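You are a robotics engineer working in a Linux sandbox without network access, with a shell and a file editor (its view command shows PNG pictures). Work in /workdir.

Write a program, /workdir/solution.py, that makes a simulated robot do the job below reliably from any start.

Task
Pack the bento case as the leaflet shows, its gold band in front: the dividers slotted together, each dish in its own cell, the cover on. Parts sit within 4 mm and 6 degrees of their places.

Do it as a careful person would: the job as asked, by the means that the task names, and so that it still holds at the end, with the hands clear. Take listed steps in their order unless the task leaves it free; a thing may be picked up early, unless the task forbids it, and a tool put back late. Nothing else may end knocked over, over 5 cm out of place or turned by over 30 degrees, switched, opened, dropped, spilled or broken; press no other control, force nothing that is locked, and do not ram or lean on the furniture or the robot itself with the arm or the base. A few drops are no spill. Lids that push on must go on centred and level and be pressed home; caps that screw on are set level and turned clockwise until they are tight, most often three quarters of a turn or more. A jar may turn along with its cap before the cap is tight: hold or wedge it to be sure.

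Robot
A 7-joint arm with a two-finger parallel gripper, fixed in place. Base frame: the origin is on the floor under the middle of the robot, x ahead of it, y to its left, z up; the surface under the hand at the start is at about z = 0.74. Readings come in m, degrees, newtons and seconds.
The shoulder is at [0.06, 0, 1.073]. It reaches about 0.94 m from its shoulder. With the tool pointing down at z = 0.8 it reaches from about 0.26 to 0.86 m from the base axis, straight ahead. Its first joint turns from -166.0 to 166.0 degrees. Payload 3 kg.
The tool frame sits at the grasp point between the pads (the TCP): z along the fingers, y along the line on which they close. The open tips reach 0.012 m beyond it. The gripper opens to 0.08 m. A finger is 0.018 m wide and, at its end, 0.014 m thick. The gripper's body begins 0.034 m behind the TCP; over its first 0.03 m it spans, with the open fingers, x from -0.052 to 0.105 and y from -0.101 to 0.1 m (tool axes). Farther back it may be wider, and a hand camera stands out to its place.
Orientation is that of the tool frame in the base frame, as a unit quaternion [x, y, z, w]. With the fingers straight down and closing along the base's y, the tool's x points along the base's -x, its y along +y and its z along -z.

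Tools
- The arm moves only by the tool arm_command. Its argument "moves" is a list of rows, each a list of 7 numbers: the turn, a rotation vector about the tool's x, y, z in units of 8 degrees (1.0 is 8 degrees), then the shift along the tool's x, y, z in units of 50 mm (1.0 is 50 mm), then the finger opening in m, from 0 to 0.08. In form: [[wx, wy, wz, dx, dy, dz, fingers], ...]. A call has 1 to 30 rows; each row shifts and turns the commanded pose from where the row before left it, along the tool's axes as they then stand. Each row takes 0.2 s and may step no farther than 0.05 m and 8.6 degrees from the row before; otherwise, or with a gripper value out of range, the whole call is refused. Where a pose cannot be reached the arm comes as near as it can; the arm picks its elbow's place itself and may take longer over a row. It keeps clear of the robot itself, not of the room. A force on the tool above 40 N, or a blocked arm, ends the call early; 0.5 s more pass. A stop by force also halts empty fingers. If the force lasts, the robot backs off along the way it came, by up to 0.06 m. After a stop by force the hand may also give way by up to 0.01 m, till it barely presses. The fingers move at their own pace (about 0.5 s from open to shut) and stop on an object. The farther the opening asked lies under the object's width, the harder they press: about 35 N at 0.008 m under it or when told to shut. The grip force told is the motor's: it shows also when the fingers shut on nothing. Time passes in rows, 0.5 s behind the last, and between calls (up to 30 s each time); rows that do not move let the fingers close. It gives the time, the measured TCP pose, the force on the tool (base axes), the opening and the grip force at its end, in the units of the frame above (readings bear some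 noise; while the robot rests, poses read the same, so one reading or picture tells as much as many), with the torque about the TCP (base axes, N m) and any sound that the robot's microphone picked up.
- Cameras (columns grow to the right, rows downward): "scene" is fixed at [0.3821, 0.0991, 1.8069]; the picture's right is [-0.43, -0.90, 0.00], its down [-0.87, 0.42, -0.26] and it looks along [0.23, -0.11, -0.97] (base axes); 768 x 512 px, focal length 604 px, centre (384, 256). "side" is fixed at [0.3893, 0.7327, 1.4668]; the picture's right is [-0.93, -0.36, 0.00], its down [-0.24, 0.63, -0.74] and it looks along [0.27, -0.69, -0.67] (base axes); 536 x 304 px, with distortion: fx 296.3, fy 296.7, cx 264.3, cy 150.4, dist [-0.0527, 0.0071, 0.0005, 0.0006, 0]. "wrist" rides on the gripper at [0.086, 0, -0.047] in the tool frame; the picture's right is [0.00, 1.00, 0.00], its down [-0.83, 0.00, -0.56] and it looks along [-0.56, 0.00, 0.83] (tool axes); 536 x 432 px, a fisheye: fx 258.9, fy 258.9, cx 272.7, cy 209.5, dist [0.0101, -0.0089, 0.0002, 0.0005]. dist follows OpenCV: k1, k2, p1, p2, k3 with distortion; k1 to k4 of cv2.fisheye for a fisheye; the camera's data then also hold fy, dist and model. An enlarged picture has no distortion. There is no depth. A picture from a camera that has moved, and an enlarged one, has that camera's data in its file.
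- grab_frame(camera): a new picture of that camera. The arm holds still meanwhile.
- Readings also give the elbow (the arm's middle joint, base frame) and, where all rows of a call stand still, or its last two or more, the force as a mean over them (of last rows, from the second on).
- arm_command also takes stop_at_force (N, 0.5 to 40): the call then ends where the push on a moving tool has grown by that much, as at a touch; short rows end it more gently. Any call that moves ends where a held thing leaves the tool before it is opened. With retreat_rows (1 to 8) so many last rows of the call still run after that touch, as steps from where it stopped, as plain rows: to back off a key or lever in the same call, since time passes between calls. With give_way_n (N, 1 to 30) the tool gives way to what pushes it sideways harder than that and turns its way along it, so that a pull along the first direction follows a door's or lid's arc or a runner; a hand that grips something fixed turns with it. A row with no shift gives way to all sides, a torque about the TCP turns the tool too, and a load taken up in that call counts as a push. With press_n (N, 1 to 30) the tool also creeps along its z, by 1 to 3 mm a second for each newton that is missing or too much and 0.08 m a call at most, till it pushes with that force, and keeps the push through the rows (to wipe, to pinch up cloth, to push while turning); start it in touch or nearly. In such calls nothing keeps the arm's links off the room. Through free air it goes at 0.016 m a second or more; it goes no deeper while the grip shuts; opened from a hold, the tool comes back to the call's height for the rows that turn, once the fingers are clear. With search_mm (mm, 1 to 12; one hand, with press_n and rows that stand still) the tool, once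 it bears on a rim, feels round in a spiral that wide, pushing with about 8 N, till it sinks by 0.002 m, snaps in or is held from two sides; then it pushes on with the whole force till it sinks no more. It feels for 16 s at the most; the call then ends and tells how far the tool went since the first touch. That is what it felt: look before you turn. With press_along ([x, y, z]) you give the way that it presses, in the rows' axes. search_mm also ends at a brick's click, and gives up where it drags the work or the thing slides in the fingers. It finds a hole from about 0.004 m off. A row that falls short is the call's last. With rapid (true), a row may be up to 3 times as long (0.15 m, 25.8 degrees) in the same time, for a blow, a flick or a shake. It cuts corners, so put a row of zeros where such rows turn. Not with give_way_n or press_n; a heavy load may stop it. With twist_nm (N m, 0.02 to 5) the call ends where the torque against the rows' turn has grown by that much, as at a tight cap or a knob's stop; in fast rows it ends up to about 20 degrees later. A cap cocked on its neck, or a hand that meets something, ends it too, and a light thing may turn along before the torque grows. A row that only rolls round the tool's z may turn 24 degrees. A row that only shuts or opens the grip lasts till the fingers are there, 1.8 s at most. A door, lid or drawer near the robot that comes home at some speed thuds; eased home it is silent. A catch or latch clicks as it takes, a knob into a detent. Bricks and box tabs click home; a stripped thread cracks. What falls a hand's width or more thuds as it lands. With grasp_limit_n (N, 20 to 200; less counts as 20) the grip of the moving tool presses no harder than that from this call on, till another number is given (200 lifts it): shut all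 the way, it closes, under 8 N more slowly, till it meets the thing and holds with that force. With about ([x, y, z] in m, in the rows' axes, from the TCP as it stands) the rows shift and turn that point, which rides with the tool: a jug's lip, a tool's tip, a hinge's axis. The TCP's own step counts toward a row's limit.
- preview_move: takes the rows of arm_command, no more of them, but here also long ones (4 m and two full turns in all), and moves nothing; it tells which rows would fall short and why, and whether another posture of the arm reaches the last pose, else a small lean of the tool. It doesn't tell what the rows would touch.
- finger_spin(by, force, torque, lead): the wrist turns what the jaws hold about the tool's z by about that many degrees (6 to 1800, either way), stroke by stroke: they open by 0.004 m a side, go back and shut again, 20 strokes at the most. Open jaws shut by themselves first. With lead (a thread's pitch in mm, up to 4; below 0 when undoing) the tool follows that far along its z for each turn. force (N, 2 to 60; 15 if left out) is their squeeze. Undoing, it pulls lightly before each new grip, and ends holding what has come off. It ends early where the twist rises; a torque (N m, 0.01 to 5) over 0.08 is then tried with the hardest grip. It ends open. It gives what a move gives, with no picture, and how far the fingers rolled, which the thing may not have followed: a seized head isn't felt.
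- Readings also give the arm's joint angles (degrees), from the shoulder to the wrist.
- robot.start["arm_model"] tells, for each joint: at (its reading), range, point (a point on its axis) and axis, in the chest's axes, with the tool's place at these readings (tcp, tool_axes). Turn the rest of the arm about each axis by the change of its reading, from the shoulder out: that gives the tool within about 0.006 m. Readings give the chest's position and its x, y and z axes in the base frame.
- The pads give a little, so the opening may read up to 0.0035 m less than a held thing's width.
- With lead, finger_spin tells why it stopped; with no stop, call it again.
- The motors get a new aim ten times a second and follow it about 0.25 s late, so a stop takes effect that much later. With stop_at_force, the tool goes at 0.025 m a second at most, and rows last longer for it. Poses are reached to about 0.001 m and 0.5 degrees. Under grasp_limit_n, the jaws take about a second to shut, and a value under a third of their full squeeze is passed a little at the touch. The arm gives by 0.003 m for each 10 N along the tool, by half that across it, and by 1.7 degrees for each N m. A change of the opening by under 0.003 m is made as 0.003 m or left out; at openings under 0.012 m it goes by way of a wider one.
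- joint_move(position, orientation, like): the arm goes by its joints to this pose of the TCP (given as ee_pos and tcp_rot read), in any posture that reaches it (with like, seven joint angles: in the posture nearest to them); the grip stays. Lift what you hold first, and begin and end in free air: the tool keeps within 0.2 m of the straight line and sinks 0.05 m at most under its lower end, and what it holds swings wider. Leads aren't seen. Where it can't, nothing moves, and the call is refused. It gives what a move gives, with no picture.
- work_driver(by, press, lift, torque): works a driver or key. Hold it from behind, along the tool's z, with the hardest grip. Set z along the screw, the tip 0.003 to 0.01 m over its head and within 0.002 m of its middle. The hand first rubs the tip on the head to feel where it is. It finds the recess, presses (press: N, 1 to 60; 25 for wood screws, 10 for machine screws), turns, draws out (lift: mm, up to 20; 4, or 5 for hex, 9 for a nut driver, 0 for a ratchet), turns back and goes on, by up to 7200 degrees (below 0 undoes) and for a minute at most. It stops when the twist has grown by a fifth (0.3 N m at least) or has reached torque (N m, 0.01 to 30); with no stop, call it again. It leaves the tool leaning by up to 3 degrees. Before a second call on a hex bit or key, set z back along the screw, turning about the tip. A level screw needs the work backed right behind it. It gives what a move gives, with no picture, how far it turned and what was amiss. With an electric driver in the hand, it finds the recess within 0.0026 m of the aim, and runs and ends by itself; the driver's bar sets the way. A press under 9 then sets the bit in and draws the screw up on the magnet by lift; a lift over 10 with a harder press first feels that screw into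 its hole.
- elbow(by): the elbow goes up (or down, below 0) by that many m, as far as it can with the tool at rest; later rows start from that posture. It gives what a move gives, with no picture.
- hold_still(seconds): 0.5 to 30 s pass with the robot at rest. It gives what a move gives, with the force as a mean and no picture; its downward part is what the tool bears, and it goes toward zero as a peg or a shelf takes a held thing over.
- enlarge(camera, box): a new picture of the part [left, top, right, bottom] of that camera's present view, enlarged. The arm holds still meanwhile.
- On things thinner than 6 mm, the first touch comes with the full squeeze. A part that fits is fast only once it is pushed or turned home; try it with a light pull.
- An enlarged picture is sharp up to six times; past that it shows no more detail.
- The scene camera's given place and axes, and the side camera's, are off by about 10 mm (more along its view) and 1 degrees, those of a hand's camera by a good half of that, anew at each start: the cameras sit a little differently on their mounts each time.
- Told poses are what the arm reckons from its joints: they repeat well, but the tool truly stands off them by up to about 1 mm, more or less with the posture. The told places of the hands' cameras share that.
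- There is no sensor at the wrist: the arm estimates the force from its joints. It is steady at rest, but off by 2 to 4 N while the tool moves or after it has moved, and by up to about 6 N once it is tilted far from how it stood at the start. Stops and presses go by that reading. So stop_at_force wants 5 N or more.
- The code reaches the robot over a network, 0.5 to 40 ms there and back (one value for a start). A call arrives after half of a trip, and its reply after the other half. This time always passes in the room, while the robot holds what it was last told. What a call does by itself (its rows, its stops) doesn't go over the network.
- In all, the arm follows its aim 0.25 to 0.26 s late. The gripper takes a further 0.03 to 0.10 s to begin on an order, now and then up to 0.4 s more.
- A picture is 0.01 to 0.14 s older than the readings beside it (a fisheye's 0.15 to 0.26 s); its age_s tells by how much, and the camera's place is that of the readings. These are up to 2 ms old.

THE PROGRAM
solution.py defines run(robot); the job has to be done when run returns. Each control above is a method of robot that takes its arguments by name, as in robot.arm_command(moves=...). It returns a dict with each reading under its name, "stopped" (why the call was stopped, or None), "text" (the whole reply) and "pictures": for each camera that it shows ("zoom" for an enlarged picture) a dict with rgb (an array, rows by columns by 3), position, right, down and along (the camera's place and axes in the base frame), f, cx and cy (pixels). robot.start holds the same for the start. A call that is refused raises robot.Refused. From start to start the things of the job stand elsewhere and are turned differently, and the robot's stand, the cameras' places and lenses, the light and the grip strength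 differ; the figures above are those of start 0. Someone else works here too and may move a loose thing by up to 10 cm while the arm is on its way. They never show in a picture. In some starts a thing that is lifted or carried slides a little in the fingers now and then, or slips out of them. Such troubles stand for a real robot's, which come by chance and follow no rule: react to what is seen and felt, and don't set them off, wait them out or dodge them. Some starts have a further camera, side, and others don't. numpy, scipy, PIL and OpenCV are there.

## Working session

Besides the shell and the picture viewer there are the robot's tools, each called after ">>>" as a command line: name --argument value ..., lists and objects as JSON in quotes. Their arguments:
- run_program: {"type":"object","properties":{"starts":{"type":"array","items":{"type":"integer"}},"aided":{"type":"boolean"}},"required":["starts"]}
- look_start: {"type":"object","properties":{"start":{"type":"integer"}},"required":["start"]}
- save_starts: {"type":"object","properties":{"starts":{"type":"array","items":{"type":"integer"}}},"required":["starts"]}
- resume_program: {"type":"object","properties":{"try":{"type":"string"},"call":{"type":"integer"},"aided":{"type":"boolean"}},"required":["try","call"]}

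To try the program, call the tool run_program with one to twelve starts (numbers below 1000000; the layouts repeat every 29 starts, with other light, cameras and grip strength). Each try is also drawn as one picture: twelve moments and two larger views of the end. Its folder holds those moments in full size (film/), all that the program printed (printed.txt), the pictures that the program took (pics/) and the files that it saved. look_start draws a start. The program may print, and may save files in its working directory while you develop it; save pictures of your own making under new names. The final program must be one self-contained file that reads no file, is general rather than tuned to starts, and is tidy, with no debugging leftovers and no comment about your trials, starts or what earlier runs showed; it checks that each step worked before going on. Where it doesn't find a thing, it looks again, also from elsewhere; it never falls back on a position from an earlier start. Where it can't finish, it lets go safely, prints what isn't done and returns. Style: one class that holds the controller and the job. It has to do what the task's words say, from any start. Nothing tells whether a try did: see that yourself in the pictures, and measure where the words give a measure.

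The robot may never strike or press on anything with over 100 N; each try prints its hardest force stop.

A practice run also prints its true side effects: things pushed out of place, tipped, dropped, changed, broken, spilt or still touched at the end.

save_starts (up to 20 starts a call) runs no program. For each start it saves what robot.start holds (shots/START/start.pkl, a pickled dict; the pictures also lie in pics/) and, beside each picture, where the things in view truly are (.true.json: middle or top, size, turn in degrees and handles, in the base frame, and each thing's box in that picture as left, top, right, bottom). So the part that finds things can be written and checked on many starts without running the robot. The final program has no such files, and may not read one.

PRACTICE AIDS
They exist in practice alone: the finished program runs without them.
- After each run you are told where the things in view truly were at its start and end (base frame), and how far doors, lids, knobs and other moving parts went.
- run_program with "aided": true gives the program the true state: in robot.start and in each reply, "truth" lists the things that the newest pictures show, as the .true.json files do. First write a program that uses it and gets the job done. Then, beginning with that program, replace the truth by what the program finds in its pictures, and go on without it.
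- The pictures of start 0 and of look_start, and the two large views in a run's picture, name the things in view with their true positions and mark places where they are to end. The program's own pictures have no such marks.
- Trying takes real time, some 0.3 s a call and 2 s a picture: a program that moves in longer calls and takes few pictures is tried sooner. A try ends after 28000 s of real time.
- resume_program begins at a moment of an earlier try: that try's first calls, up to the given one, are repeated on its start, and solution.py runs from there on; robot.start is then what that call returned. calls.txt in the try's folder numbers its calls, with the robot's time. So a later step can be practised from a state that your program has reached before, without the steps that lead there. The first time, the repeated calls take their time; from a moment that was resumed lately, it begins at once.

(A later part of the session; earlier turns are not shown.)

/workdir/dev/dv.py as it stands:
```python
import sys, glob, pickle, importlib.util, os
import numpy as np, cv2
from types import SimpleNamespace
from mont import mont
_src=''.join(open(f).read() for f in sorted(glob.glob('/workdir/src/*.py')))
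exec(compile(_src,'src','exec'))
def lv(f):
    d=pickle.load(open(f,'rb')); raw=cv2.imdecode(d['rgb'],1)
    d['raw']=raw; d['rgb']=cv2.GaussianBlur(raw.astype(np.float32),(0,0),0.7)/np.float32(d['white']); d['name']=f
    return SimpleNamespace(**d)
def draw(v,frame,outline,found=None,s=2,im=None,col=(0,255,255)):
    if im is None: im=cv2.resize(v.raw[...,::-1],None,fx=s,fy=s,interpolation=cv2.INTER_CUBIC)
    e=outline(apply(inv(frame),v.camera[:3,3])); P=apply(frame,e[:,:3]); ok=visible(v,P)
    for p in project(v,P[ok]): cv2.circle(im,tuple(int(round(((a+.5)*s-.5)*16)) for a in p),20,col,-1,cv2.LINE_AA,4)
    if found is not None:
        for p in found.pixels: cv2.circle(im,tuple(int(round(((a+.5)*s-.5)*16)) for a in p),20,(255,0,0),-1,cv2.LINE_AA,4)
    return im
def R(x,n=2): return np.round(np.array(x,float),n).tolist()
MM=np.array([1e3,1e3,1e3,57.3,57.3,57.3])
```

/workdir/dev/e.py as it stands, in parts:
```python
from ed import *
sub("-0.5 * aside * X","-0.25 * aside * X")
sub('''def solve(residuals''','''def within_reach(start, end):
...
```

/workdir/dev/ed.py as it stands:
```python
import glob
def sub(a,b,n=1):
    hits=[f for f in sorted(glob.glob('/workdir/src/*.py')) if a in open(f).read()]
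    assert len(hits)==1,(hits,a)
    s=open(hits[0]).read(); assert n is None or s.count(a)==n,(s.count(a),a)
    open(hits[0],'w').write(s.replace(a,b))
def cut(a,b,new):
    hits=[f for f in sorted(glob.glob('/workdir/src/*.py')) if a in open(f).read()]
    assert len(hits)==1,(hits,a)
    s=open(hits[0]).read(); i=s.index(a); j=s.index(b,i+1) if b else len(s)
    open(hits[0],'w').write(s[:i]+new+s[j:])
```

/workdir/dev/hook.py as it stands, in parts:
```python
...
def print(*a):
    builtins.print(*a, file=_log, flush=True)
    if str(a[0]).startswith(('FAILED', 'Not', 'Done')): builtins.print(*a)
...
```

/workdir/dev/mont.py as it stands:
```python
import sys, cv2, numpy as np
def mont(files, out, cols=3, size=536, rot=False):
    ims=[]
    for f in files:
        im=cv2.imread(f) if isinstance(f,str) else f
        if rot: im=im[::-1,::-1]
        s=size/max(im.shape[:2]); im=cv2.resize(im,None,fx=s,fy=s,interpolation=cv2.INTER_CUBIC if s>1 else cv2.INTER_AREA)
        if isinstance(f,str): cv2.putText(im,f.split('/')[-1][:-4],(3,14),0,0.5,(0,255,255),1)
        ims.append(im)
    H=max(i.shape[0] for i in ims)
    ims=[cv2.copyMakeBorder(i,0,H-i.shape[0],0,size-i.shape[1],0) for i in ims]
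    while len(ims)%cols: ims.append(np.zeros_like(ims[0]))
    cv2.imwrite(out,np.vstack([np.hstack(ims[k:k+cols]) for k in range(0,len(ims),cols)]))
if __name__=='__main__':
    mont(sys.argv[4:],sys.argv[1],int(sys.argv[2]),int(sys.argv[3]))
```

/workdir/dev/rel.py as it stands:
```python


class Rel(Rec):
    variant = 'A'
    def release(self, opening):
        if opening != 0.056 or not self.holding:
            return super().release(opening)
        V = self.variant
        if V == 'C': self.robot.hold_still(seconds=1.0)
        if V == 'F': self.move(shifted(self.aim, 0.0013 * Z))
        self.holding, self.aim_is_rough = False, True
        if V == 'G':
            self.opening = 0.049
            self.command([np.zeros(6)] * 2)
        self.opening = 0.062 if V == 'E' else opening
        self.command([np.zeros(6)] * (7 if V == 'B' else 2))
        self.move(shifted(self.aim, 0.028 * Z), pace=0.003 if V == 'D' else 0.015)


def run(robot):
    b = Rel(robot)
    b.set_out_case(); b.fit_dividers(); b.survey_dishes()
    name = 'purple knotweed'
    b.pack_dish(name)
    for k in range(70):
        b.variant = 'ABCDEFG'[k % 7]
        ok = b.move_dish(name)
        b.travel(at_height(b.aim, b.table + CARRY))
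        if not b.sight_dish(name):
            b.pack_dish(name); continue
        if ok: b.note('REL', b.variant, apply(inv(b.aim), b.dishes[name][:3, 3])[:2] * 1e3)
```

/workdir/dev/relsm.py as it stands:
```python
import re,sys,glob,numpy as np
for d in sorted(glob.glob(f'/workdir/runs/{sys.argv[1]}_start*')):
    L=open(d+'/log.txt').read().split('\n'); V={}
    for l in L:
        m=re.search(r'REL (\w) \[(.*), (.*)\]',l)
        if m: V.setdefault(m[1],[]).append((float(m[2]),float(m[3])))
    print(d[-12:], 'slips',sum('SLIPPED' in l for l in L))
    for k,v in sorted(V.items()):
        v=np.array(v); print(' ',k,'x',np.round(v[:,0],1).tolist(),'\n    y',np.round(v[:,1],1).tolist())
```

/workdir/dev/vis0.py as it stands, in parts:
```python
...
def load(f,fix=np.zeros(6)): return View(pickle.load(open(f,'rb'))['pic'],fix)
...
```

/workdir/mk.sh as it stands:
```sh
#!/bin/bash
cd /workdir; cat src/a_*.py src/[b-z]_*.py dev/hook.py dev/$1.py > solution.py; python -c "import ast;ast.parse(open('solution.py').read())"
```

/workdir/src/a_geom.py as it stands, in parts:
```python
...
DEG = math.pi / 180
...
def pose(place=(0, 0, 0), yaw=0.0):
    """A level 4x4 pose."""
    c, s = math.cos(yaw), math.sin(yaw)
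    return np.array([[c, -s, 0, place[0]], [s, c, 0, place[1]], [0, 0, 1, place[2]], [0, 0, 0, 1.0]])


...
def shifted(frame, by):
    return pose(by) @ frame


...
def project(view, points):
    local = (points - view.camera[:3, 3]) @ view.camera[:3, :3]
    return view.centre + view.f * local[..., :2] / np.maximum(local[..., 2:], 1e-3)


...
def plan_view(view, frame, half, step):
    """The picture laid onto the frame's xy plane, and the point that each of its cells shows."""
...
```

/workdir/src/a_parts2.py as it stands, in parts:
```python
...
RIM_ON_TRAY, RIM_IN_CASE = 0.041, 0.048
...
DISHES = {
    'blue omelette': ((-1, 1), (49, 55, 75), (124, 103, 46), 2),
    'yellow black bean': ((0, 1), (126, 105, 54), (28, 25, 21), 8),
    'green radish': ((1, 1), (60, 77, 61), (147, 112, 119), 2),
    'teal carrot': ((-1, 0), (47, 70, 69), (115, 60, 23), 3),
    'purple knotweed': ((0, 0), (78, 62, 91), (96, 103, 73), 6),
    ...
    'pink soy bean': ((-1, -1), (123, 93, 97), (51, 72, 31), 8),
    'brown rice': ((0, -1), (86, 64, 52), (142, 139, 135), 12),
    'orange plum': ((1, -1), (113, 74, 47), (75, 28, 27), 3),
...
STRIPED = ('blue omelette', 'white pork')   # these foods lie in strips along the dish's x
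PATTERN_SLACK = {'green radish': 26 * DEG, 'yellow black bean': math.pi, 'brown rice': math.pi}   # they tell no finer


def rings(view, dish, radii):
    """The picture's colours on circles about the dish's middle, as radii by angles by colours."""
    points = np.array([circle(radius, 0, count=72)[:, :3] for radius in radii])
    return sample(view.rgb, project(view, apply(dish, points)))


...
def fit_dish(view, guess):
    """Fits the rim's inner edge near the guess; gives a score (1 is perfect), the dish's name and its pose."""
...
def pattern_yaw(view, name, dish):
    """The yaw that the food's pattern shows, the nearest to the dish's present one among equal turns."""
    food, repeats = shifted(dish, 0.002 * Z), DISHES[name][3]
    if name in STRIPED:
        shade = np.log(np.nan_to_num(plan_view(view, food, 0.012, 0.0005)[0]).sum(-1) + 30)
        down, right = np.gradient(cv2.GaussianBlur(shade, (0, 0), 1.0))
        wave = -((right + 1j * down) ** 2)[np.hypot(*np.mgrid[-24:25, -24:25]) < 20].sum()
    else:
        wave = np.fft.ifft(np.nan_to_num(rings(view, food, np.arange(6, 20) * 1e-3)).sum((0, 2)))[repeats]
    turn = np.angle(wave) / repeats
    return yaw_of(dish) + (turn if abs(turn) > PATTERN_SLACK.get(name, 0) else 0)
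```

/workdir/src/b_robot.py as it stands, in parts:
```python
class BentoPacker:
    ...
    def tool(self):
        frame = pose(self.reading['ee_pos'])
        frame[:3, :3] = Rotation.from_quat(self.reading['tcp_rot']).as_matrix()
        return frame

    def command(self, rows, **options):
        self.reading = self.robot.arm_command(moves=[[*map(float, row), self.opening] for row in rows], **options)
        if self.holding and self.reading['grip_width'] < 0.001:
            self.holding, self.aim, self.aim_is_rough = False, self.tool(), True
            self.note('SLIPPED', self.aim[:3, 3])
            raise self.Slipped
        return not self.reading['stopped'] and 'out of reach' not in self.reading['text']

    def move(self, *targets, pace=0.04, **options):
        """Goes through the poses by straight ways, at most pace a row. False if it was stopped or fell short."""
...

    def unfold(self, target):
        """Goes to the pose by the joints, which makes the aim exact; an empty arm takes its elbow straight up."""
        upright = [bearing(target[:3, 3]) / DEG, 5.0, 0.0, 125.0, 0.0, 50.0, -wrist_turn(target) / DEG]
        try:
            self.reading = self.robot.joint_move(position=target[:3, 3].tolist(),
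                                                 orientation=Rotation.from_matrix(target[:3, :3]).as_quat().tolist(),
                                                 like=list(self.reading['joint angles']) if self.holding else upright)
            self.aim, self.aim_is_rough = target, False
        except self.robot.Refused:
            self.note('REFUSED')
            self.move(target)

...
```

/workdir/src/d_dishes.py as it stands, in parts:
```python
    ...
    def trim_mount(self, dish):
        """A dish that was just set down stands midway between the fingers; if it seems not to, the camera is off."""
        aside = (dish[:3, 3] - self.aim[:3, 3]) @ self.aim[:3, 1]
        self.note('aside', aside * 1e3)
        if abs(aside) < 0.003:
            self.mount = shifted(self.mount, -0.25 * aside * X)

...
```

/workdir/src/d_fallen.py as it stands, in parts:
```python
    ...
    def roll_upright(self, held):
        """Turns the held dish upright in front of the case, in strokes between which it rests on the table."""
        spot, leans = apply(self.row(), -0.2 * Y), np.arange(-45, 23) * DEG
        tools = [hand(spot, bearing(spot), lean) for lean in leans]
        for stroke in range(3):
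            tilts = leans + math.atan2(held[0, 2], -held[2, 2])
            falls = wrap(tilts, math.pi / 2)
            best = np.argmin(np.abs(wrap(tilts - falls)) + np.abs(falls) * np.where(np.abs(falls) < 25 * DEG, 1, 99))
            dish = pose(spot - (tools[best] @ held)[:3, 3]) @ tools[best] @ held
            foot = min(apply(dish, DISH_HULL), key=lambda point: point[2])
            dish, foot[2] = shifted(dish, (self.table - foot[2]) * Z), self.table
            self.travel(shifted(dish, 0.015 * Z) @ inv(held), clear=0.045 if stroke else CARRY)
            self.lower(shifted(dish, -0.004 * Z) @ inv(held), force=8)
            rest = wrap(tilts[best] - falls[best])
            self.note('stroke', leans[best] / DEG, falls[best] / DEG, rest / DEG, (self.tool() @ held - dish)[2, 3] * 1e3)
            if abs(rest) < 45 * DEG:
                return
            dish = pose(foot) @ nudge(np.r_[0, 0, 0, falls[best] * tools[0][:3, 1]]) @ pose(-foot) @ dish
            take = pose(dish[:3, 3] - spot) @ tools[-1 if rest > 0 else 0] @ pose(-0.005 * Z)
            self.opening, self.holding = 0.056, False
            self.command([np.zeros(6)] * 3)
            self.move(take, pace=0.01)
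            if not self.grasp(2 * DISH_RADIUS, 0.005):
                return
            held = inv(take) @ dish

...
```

```bash
cd /workdir && python - <<'EOF'
s=open('dev/rel.py').read()
a=s.index("        V = self.variant"); b=s.index("\n\ndef run")
s=s[:a]+'''        w = self.reading['grip_width']
        self.holding, self.aim_is_rough = False, True
        for self.opening in {'A': [w + .0013], 'B': [w + .002], 'C': [w + .003], 'D': [w + .002, w + .0052]}[self.variant] + [opening]:
            self.command([np.zeros(6)] * 2)
        self.move(shifted(self.aim, 0.028 * Z), pace=0.015)
'''+s[b:].replace("'ABCDEFG'[k % 7]","'ABCD'[k % 4]").replace('range(70)','range(56)')
open('dev/rel.py','w').write(s)
EOF
./mk.sh rel; cd dev && cat > t20.py <<'EOF'
from dv import *
acc={n:[] for n in DISHES}
for d in sorted(glob.glob('/workdir/runs/037_start*')):
    for f in sorted(glob.glob(d+'/v*.pkl')):
        tag=f.split('_')[-1][:-4]
        names=[n for n in DISHES if n.split()[0]==tag]
        if not names: continue
        v=lv(f); n=names[0]
        T=[t for t in v.truth if t['name']==n+' dish']
        if not T or v.width<0.05 or v.clock<190: continue
        t=T[0]; c=np.array(t['centre']); top=c[2]+0.0178
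        if np.linalg.norm(c[:2]-v.tool[:2,3])>0.02: continue
        q,nm,dish=fit_dish(v,pose(np.r_[c[:2],top]))
        if q<0.45: continue
        im=np.nan_to_num(plan_view(v,pose(dish[:3,3]+0.002*Z,t['yaw']*DEG),0.025,0.00025)[0])[::-1]
        acc[n].append(im/np.median(v.rgb)*110)
print({n:len(a) for n,a in acc.items()})
rows=[np.hstack([np.mean(acc[n],0) for n in DISHES])]
for k in (0,5,9): rows.append(np.hstack([acc[n][k] for n in DISHES]))
cv2.imwrite('/workdir/tmp/a.png',np.clip(np.vstack(rows)*1.3,0,255)[...,::-1].astype(np.uint8))
pickle.dump(acc,open('/workdir/tmp/acc.pkl','wb'))
EOF
python t20.py
```

```text
{'blue omelette': 24, 'yellow black bean': 25, 'green radish': 24, 'teal carrot': 27, 'purple knotweed': 26, 'white pork': 24, 'pink soy bean': 25, 'brown rice': 25, 'orange plum': 24}
```

>>> run_program --starts '[206,164]' --aided true

```text
start 206: the program ran to its end; ended at 1355 s after 1072 calls; force stops 0; side effects: none; picture: runs/042_start206/film.png
truly, at the start (base frame, m): bento case middle [0.604, -0.008, 0.756], turned -91.0 degrees; long green divider middle [0.615, 0.396, 0.761], turned -2.0 degrees; short pale divider middle [0.617, 0.449, 0.761], turned -2.0 degrees; long green divider middle [0.614, 0.369, 0.761], turned -2.0 degrees; short pale divider middle [0.616, 0.422, 0.761], turned -2.0 degrees; clear cover middle [0.609, 0.235, 0.79], turned -92.0 degrees; blue omelette dish middle [0.617, -0.361, 0.764], turned -82.0 degrees; yellow black bean dish middle [0.668, -0.196, 0.764], turned -82.0 degrees; green radish dish middle [0.533, -0.294, 0.764], turned -82.0 degrees; teal carrot dish middle [0.69, -0.351, 0.764], turned -82.0 degrees; purple knotweed dish middle [0.522, -0.217,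 0.764], turned -82.0 degrees; white pork dish middle [0.679, -0.274, 0.764], turned -82.0 degrees; pink soy bean dish middle [0.544, -0.372, 0.764], turned -82.0 degrees; brown rice dish middle [0.595, -0.207, 0.764], turned -82.0 degrees; orange plum dish middle [0.606, -0.284, 0.764], turned -82.0 degrees
truly, at the end (base frame, m): bento case middle [0.607, -0.01, 0.756], turned -91.0 degrees; long green divider middle [0.579, -0.01, 0.76], turned 89.0 degrees; short pale divider middle [0.608, 0.021, 0.76], turned -1.0 degrees; long green divider middle [0.635, -0.011, 0.76], turned 89.0 degrees; short pale divider middle [0.607, -0.041, 0.76], turned -1.0 degrees; clear cover middle [0.609, 0.235, 0.79], turned -92.0 degrees; blue omelette dish middle [0.617, -0.361, 0.764], turned -82.0 degrees; yellow black bean dish middle [0.668, -0.196, 0.764], turned -82.0 degrees; green radish dish middle [0.533, -0.294, 0.764], turned -82.0 degrees; teal carrot dish middle [0.69, -0.351, 0.764], turned -82.0 degrees; purple knotweed dish middle [0.607, -0.009, 0.77], turned -92.0 degrees; white pork dish middle [0.679, -0.274, 0.764], turned -82.0 degrees; pink soy bean dish middle [0.544, -0.372, 0.764], turned -82.0 degrees; brown rice dish middle [0.595, -0.207, 0.764], turned -82.0 degrees; orange plum dish middle [0.606, -0.284, 0.764], turned -82.0 degrees; bento leaflet middle [0.872, -0.009, 0.873], turned -90.0 degrees

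start 164: the program ran to its end; ended at 1353 s after 1069 calls; force stops 0; side effects: none; picture: runs/042_start164/film.png
truly, at the start (base frame, m): bento case middle [0.655, -0.055, 0.756], turned -90.0 degrees; long green divider middle [0.648, 0.353, 0.761], turned 9.0 degrees; short pale divider middle [0.639, 0.406, 0.761], turned 9.0 degrees; long green divider middle [0.653, 0.327, 0.761], turned 9.0 degrees; short pale divider middle [0.644, 0.38, 0.761], turned 9.0 degrees; clear cover middle [0.675, 0.194, 0.79], turned -81.0 degrees; blue omelette dish middle [0.666, -0.409, 0.764], turned -99.0 degrees; yellow black bean dish middle [0.763, -0.267, 0.764], turned -99.0 degrees; green radish dish middle [0.605, -0.321, 0.764], turned -99.0 degrees; teal carrot dish middle [0.739, -0.421, 0.764], turned -99.0 degrees; purple knotweed dish middle [0.617, -0.244, 0.764], turned -99.0 degrees; white pork dish middle [0.751, -0.344, 0.764], turned -99.0 degrees; pink soy bean dish middle [0.593, -0.398, 0.764], turned -99.0 degrees; brown rice dish middle [0.69, -0.255, 0.764], turned -99.0 degrees; orange plum dish middle [0.678, -0.332, 0.764], turned -99.0 degrees; divider board middle [0.664, 0.259, 0.749], turned -81.0 degrees
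truly, at the end (base frame, m): bento case middle [0.655, -0.057, 0.756], turned -90.0 degrees; long green divider middle [0.626, -0.057, 0.76], turned 90.0 degrees; short pale divider middle [0.655, -0.087, 0.76], turned 0.0 degrees; long green divider middle [0.683, -0.056, 0.76], turned 90.0 degrees; short pale divider middle [0.655, -0.025, 0.76], turned 0.0 degrees; clear cover middle [0.675, 0.194, 0.79], turned -80.0 degrees; blue omelette dish middle [0.666, -0.409, 0.764], turned -99.0 degrees; yellow black bean dish middle [0.763, -0.267, 0.764], turned -99.0 degrees; green radish dish middle [0.605, -0.321, 0.764], turned -99.0 degrees; teal carrot dish middle [0.739, -0.421, 0.764], turned -99.0 degrees; purple knotweed dish middle [0.655, -0.058, 0.77], turned -89.0 degrees; white pork dish middle [0.751, -0.344, 0.764], turned -99.0 degrees; pink soy bean dish middle [0.593, -0.398, 0.764], turned -99.0 degrees; brown rice dish middle [0.69, -0.255, 0.764], turned -99.0 degrees; orange plum dish middle [0.678, -0.332, 0.764], turned -99.0 degrees; bento leaflet middle [0.935, -0.055, 0.873], turned -90.0 degrees
```

View /workdir/tmp/a.png

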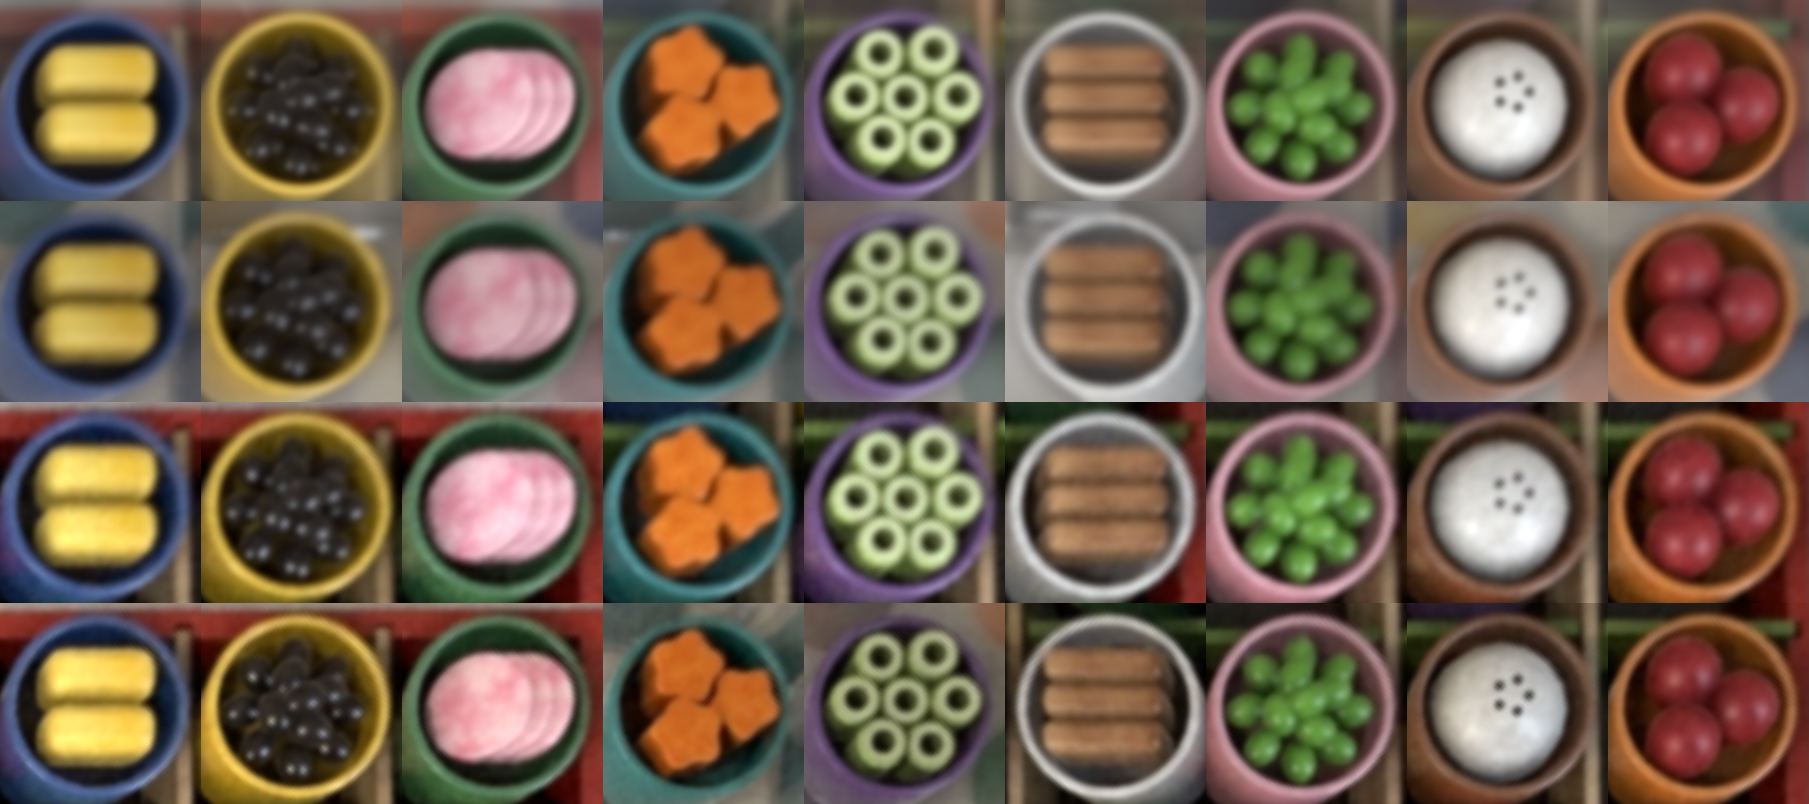

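```bash
cd /workdir && python dev/relsm.py 042 | grep -v " x "; cd dev && cat > t21.py <<'EOF'
from dv import *
import itertools
S={n:[] for n in ('brown rice','yellow black bean','green radish')}
for d in sorted(glob.glob('/workdir/runs/03[3579]_start*')):
    for f in sorted(glob.glob(d+'/v*.pkl')):
        tag=f.split('_')[-1][:-4]
        names=[n for n in S if n.split()[0]==tag]
        if not names: continue
        v=lv(f); n=names[0]
        T=[t for t in v.truth if t['name']==n+' dish']
        if not T or v.width<0.05 or v.clock<190 or T[0]['tilt']>2: continue
        t=T[0]; c=np.array(t['centre']); top=v.table+(RIM_IN_CASE if c[2]>.767 else RIM_ON_TRAY)
        if np.linalg.norm(c[:2]-v.tool[:2,3])>0.02: continue
        q,nm,dish=fit_dish(v,pose(np.r_[c[:2],top]))
        if q<0.42: continue
        px=project(v,dish[:3,3][None])[0].astype(int); x0,y0=max(0,px[0]-160),max(0,px[1]-160)
        S[n].append((SimpleNamespace(rgb=v.rgb[y0:y0+320,x0:x0+320].copy(),camera=v.camera,f=v.f,centre=v.centre-(x0,y0)),pose(dish[:3,3],t['yaw']*DEG),f))
pickle.dump(S,open('/workdir/tmp/S.pkl','wb'))
print({n:len(s) for n,s in S.items()})
EOF
python t21.py; cat > t22.py <<'EOF'
from dv import *
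import itertools
S=pickle.load(open('/workdir/tmp/S.pkl','rb'))
for n,k,levels,spans,mixes in (('brown rice',5,(4,6,7,8,9,10,12),((3,6),(2,7),(4,5.5)),((-1,-1,-1),)),
    ('yellow black bean',8,(-6,-4,-2,0,2,4),((6,20),(10,18),(14,19),(15,18),(12,16)),((1,1,1),(-1,-1,2),(-1,0,1),(0,0,1))),
    ('green radish',2,(-2,0,2,4,6),((6,20),(12,20),(13,18)),((1,1,1),(1,-1,0),(1,-2,1)))):
    out=[]
    for lv_,sp,mix in itertools.product(levels,spans,mixes):
        e=[np.angle(np.fft.ifft((np.nan_to_num(rings(v,shifted(d,lv_*1e-3*Z),np.linspace(*sp,10)*1e-3))@mix).sum(0))[k])/k/DEG for v,d,f in S[n]]
        out.append((np.sqrt(np.mean(np.square(e))),np.mean(e),np.max(np.abs(e)),lv_,sp,mix))
    print(n)
    for o in sorted(out)[:6]: print('  rms %.2f mean %.2f max %.1f'%o[:3],o[3:])
EOF
python t22.py
```

```text
042_start164 slips 0
    y [-1.3, -0.8, -1.1, -1.4, -1.2, -1.0, -1.1, -0.9, -1.2, -1.1, -0.9, -1.0, -0.7, -1.0]
    y [-0.4, -0.7, -1.6, -0.8, -0.6, -0.8, -0.9, -0.2, -2.0, -1.3, -0.5, -1.0, -2.0, -1.0]
    y [-1.9, -1.1, -1.2, -0.1, -0.2, -1.0, -0.2, -2.3, -1.0, -1.6, -1.5, -1.1, -1.8, -2.1]
    y [-0.9, -1.0, -1.2, -0.4, -1.5, -0.9, -0.5, -1.3, -0.9, -2.0, -1.7, -0.9, -1.0, -1.2]
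042_start206 slips 0
    y [0.6, 1.0, 0.9, 0.7, 0.7, 0.7, 0.9, 1.2, 0.4, 0.9, 0.8, 0.7, 0.9, 1.0]
    y [0.3, 1.5, 0.6, 0.8, 0.4, 0.9, 0.7, 0.8, 0.8, 0.9, 0.8, 0.3, 1.3, 0.5]
    y [0.4, 0.8, 0.7, 0.7, 0.7, 0.6, 1.0, 1.3, 0.6, 0.7, 0.8, 0.9, 1.9, 0.9]
    y [0.7, 1.4, 1.0, 1.1, 0.5, 1.0, 0.4, 1.3, 1.1, 0.7, 0.3, 1.0, 0.6, 0.5]
{'brown rice': 61, 'yellow black bean': 64, 'green radish': 63}
brown rice
  rms 0.54 mean -0.11 max 1.5 (6, (4, 5.5), (-1, -1, -1))
  rms 0.56 mean -0.18 max 1.5 (6, (3, 6), (-1, -1, -1))
  rms 0.57 mean -0.16 max 1.5 (7, (4, 5.5), (-1, -1, -1))
  rms 0.59 mean -0.20 max 1.5 (7, (3, 6), (-1, -1, -1))
  rms 0.65 mean -0.05 max 1.6 (8, (4, 5.5), (-1, -1, -1))
  rms 0.65 mean -0.31 max 1.5 (7, (2, 7), (-1, -1, -1))
yellow black bean
  rms 0.69 mean 0.27 max 1.4 (0, (10, 18), (0, 0, 1))
  rms 0.77 mean 0.41 max 1.7 (-2, (12, 16), (-1, 0, 1))
  rms 0.78 mean 0.44 max 1.7 (-2, (12, 16), (-1, -1, 2))
  rms 0.79 mean 0.41 max 1.9 (0, (12, 16), (0, 0, 1))
  rms 0.82 mean 0.45 max 1.9 (-2, (10, 18), (-1, -1, 2))
  rms 0.84 mean 0.42 max 1.8 (-2, (10, 18), (-1, 0, 1))
green radish
  rms 5.51 mean 5.34 max 10.6 (-2, (13, 18), (1, 1, 1))
  rms 6.15 mean 5.35 max 13.6 (2, (6, 20), (1, 1, 1))
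  rms 6.17 mean 5.56 max 13.6 (0, (6, 20), (1, 1, 1))
  rms 6.26 mean 6.12 max 11.1 (0, (13, 18), (1, 1, 1))
  rms 6.60 mean 6.45 max 11.6 (2, (13, 18), (1, 1, 1))
  rms 7.30 mean 7.14 max 12.0 (0, (12, 20), (1, 1, 1))
```

```bash
cd /workdir/dev && cat > /tmp/e2.py <<'EOF'
from ed import *
cut("    def release(self, opening):", "    def unfold", '''    def loosen(self, opening):
        """Opens the fingers. A wide grip is eased first, or the thing would go along with one of them."""
        eased = [self.reading['grip_width'] + 0.0013] if self.holding and self.reading['grip_width'] > 0.02 else []
        self.holding = False
        for self.opening in (*eased, opening):
            self.command([np.zeros(6)] * 2)

    def release(self, opening):
        """Opens the fingers and draws them up."""
        self.loosen(opening)
        self.aim_is_rough = True
        self.move(shifted(self.aim, 0.028 * Z), pace=0.015)

''')
sub("""            self.opening, self.holding = 0.056, False
            self.command([np.zeros(6)] * 3)
""", """            self.loosen(0.056)
""")
sub("(142, 139, 135), 12),", "(142, 139, 135), 5),")
sub("""PATTERN_SLACK = {'green radish': 26 * DEG, 'yellow black bean': math.pi, 'brown rice': math.pi}   # they tell no finer
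""", """PATTERN_SLACK = {'green radish': 13 * DEG}  # its pattern tells the turn no finer

# Where the fainter patterns show: the height over the rim, the least and greatest radius, and the colours' weights.
FAINT_PATTERNS = {
    'brown rice': (0.0065, (0.003, 0.006), (-1, -1, -1)),
    'yellow black bean': (0.0, (0.010, 0.018), (0, 0, 1)),
    'green radish': (-0.002, (0.013, 0.018), (1, 1, 1)),
}
""")
sub("""    food, repeats = shifted(dish, 0.002 * Z), DISHES[name][3]
""", """    height, radii, mix = FAINT_PATTERNS.get(name, (0.002, (0.006, 0.019), (1, 1, 1)))
    food, repeats = shifted(dish, height * Z), DISHES[name][3]
""")
sub("""np.nan_to_num(rings(view, food, np.arange(6, 20) * 1e-3)).sum((0, 2)))[repeats]""",
    """np.nan_to_num(rings(view, food, np.linspace(*radii, 14))).sum(0) @ mix)[repeats]""")
sub("-0.25 * aside * X", "-0.5 * aside * X")
EOF
PYTHONPATH=. python /tmp/e2.py && cd .. && ./mk.sh full && cat dev/drop3.py
```

```text
class Dropper(Rec):
    at = None
    def command(self, rows, **options):
        if self.at is not None and self.holding and len(rows) > 8:
            k, self.at = self.at, None
            self.reading = self.robot.arm_command(moves=[[*map(float, row), 0.0 if i < k else 0.02] for i, row in enumerate(rows[:k + 1])])
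            self.opening, self.holding, self.aim, self.aim_is_rough = 0.02, False, self.tool(), True
            self.note('DROPPED', k, self.aim[:3, 3])
            raise self.Slipped
        return super().command(rows, **options)
def run(robot):
    b = Dropper(robot); rng = np.random.default_rng(int(robot.start['ee_pos'][0] * 1e4))
    b.set_out_case(); b.rack = b.beside_case(0.38)
    for n, kind in enumerate(('green', 'green', 'pale', 'pale')):
        b.tag = kind
        try:
            held = b.take_divider(kind)
            b.at = int(rng.integers(3, 6))
            b.over_case(inv(held) if kind == 'green' else pose(yaw=math.pi / 2) @ inv(held))
        except b.Slipped: pass
        except RuntimeError: break
        b.tag = f'wide{n}{kind}'; b.opening = 0.08
        b.look(b.rack, 0.36, 22 * DEG)
        T = [t for t in b._truth if kind in t['name'] and 'divider' in t['name']]
        print('LIES', kind, [(t['centre'], t['yaw'], t['tilt']) for t in T])
        T = [t for t in T if t['tilt'] > 3 or abs(t['centre'][2] - .761) > .002]
        if T:
            b.tag = f'near{n}{kind}'
            c = np.array(T[0]['centre']) + rng.normal(0, 0.005, 3)
            for turn, pitch in ((-60, 25), (0, 30), (70, 25), (0, 0)):
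                b.look(c, 0.26, pitch * DEG, bearing(c) + turn * DEG)
            break
```

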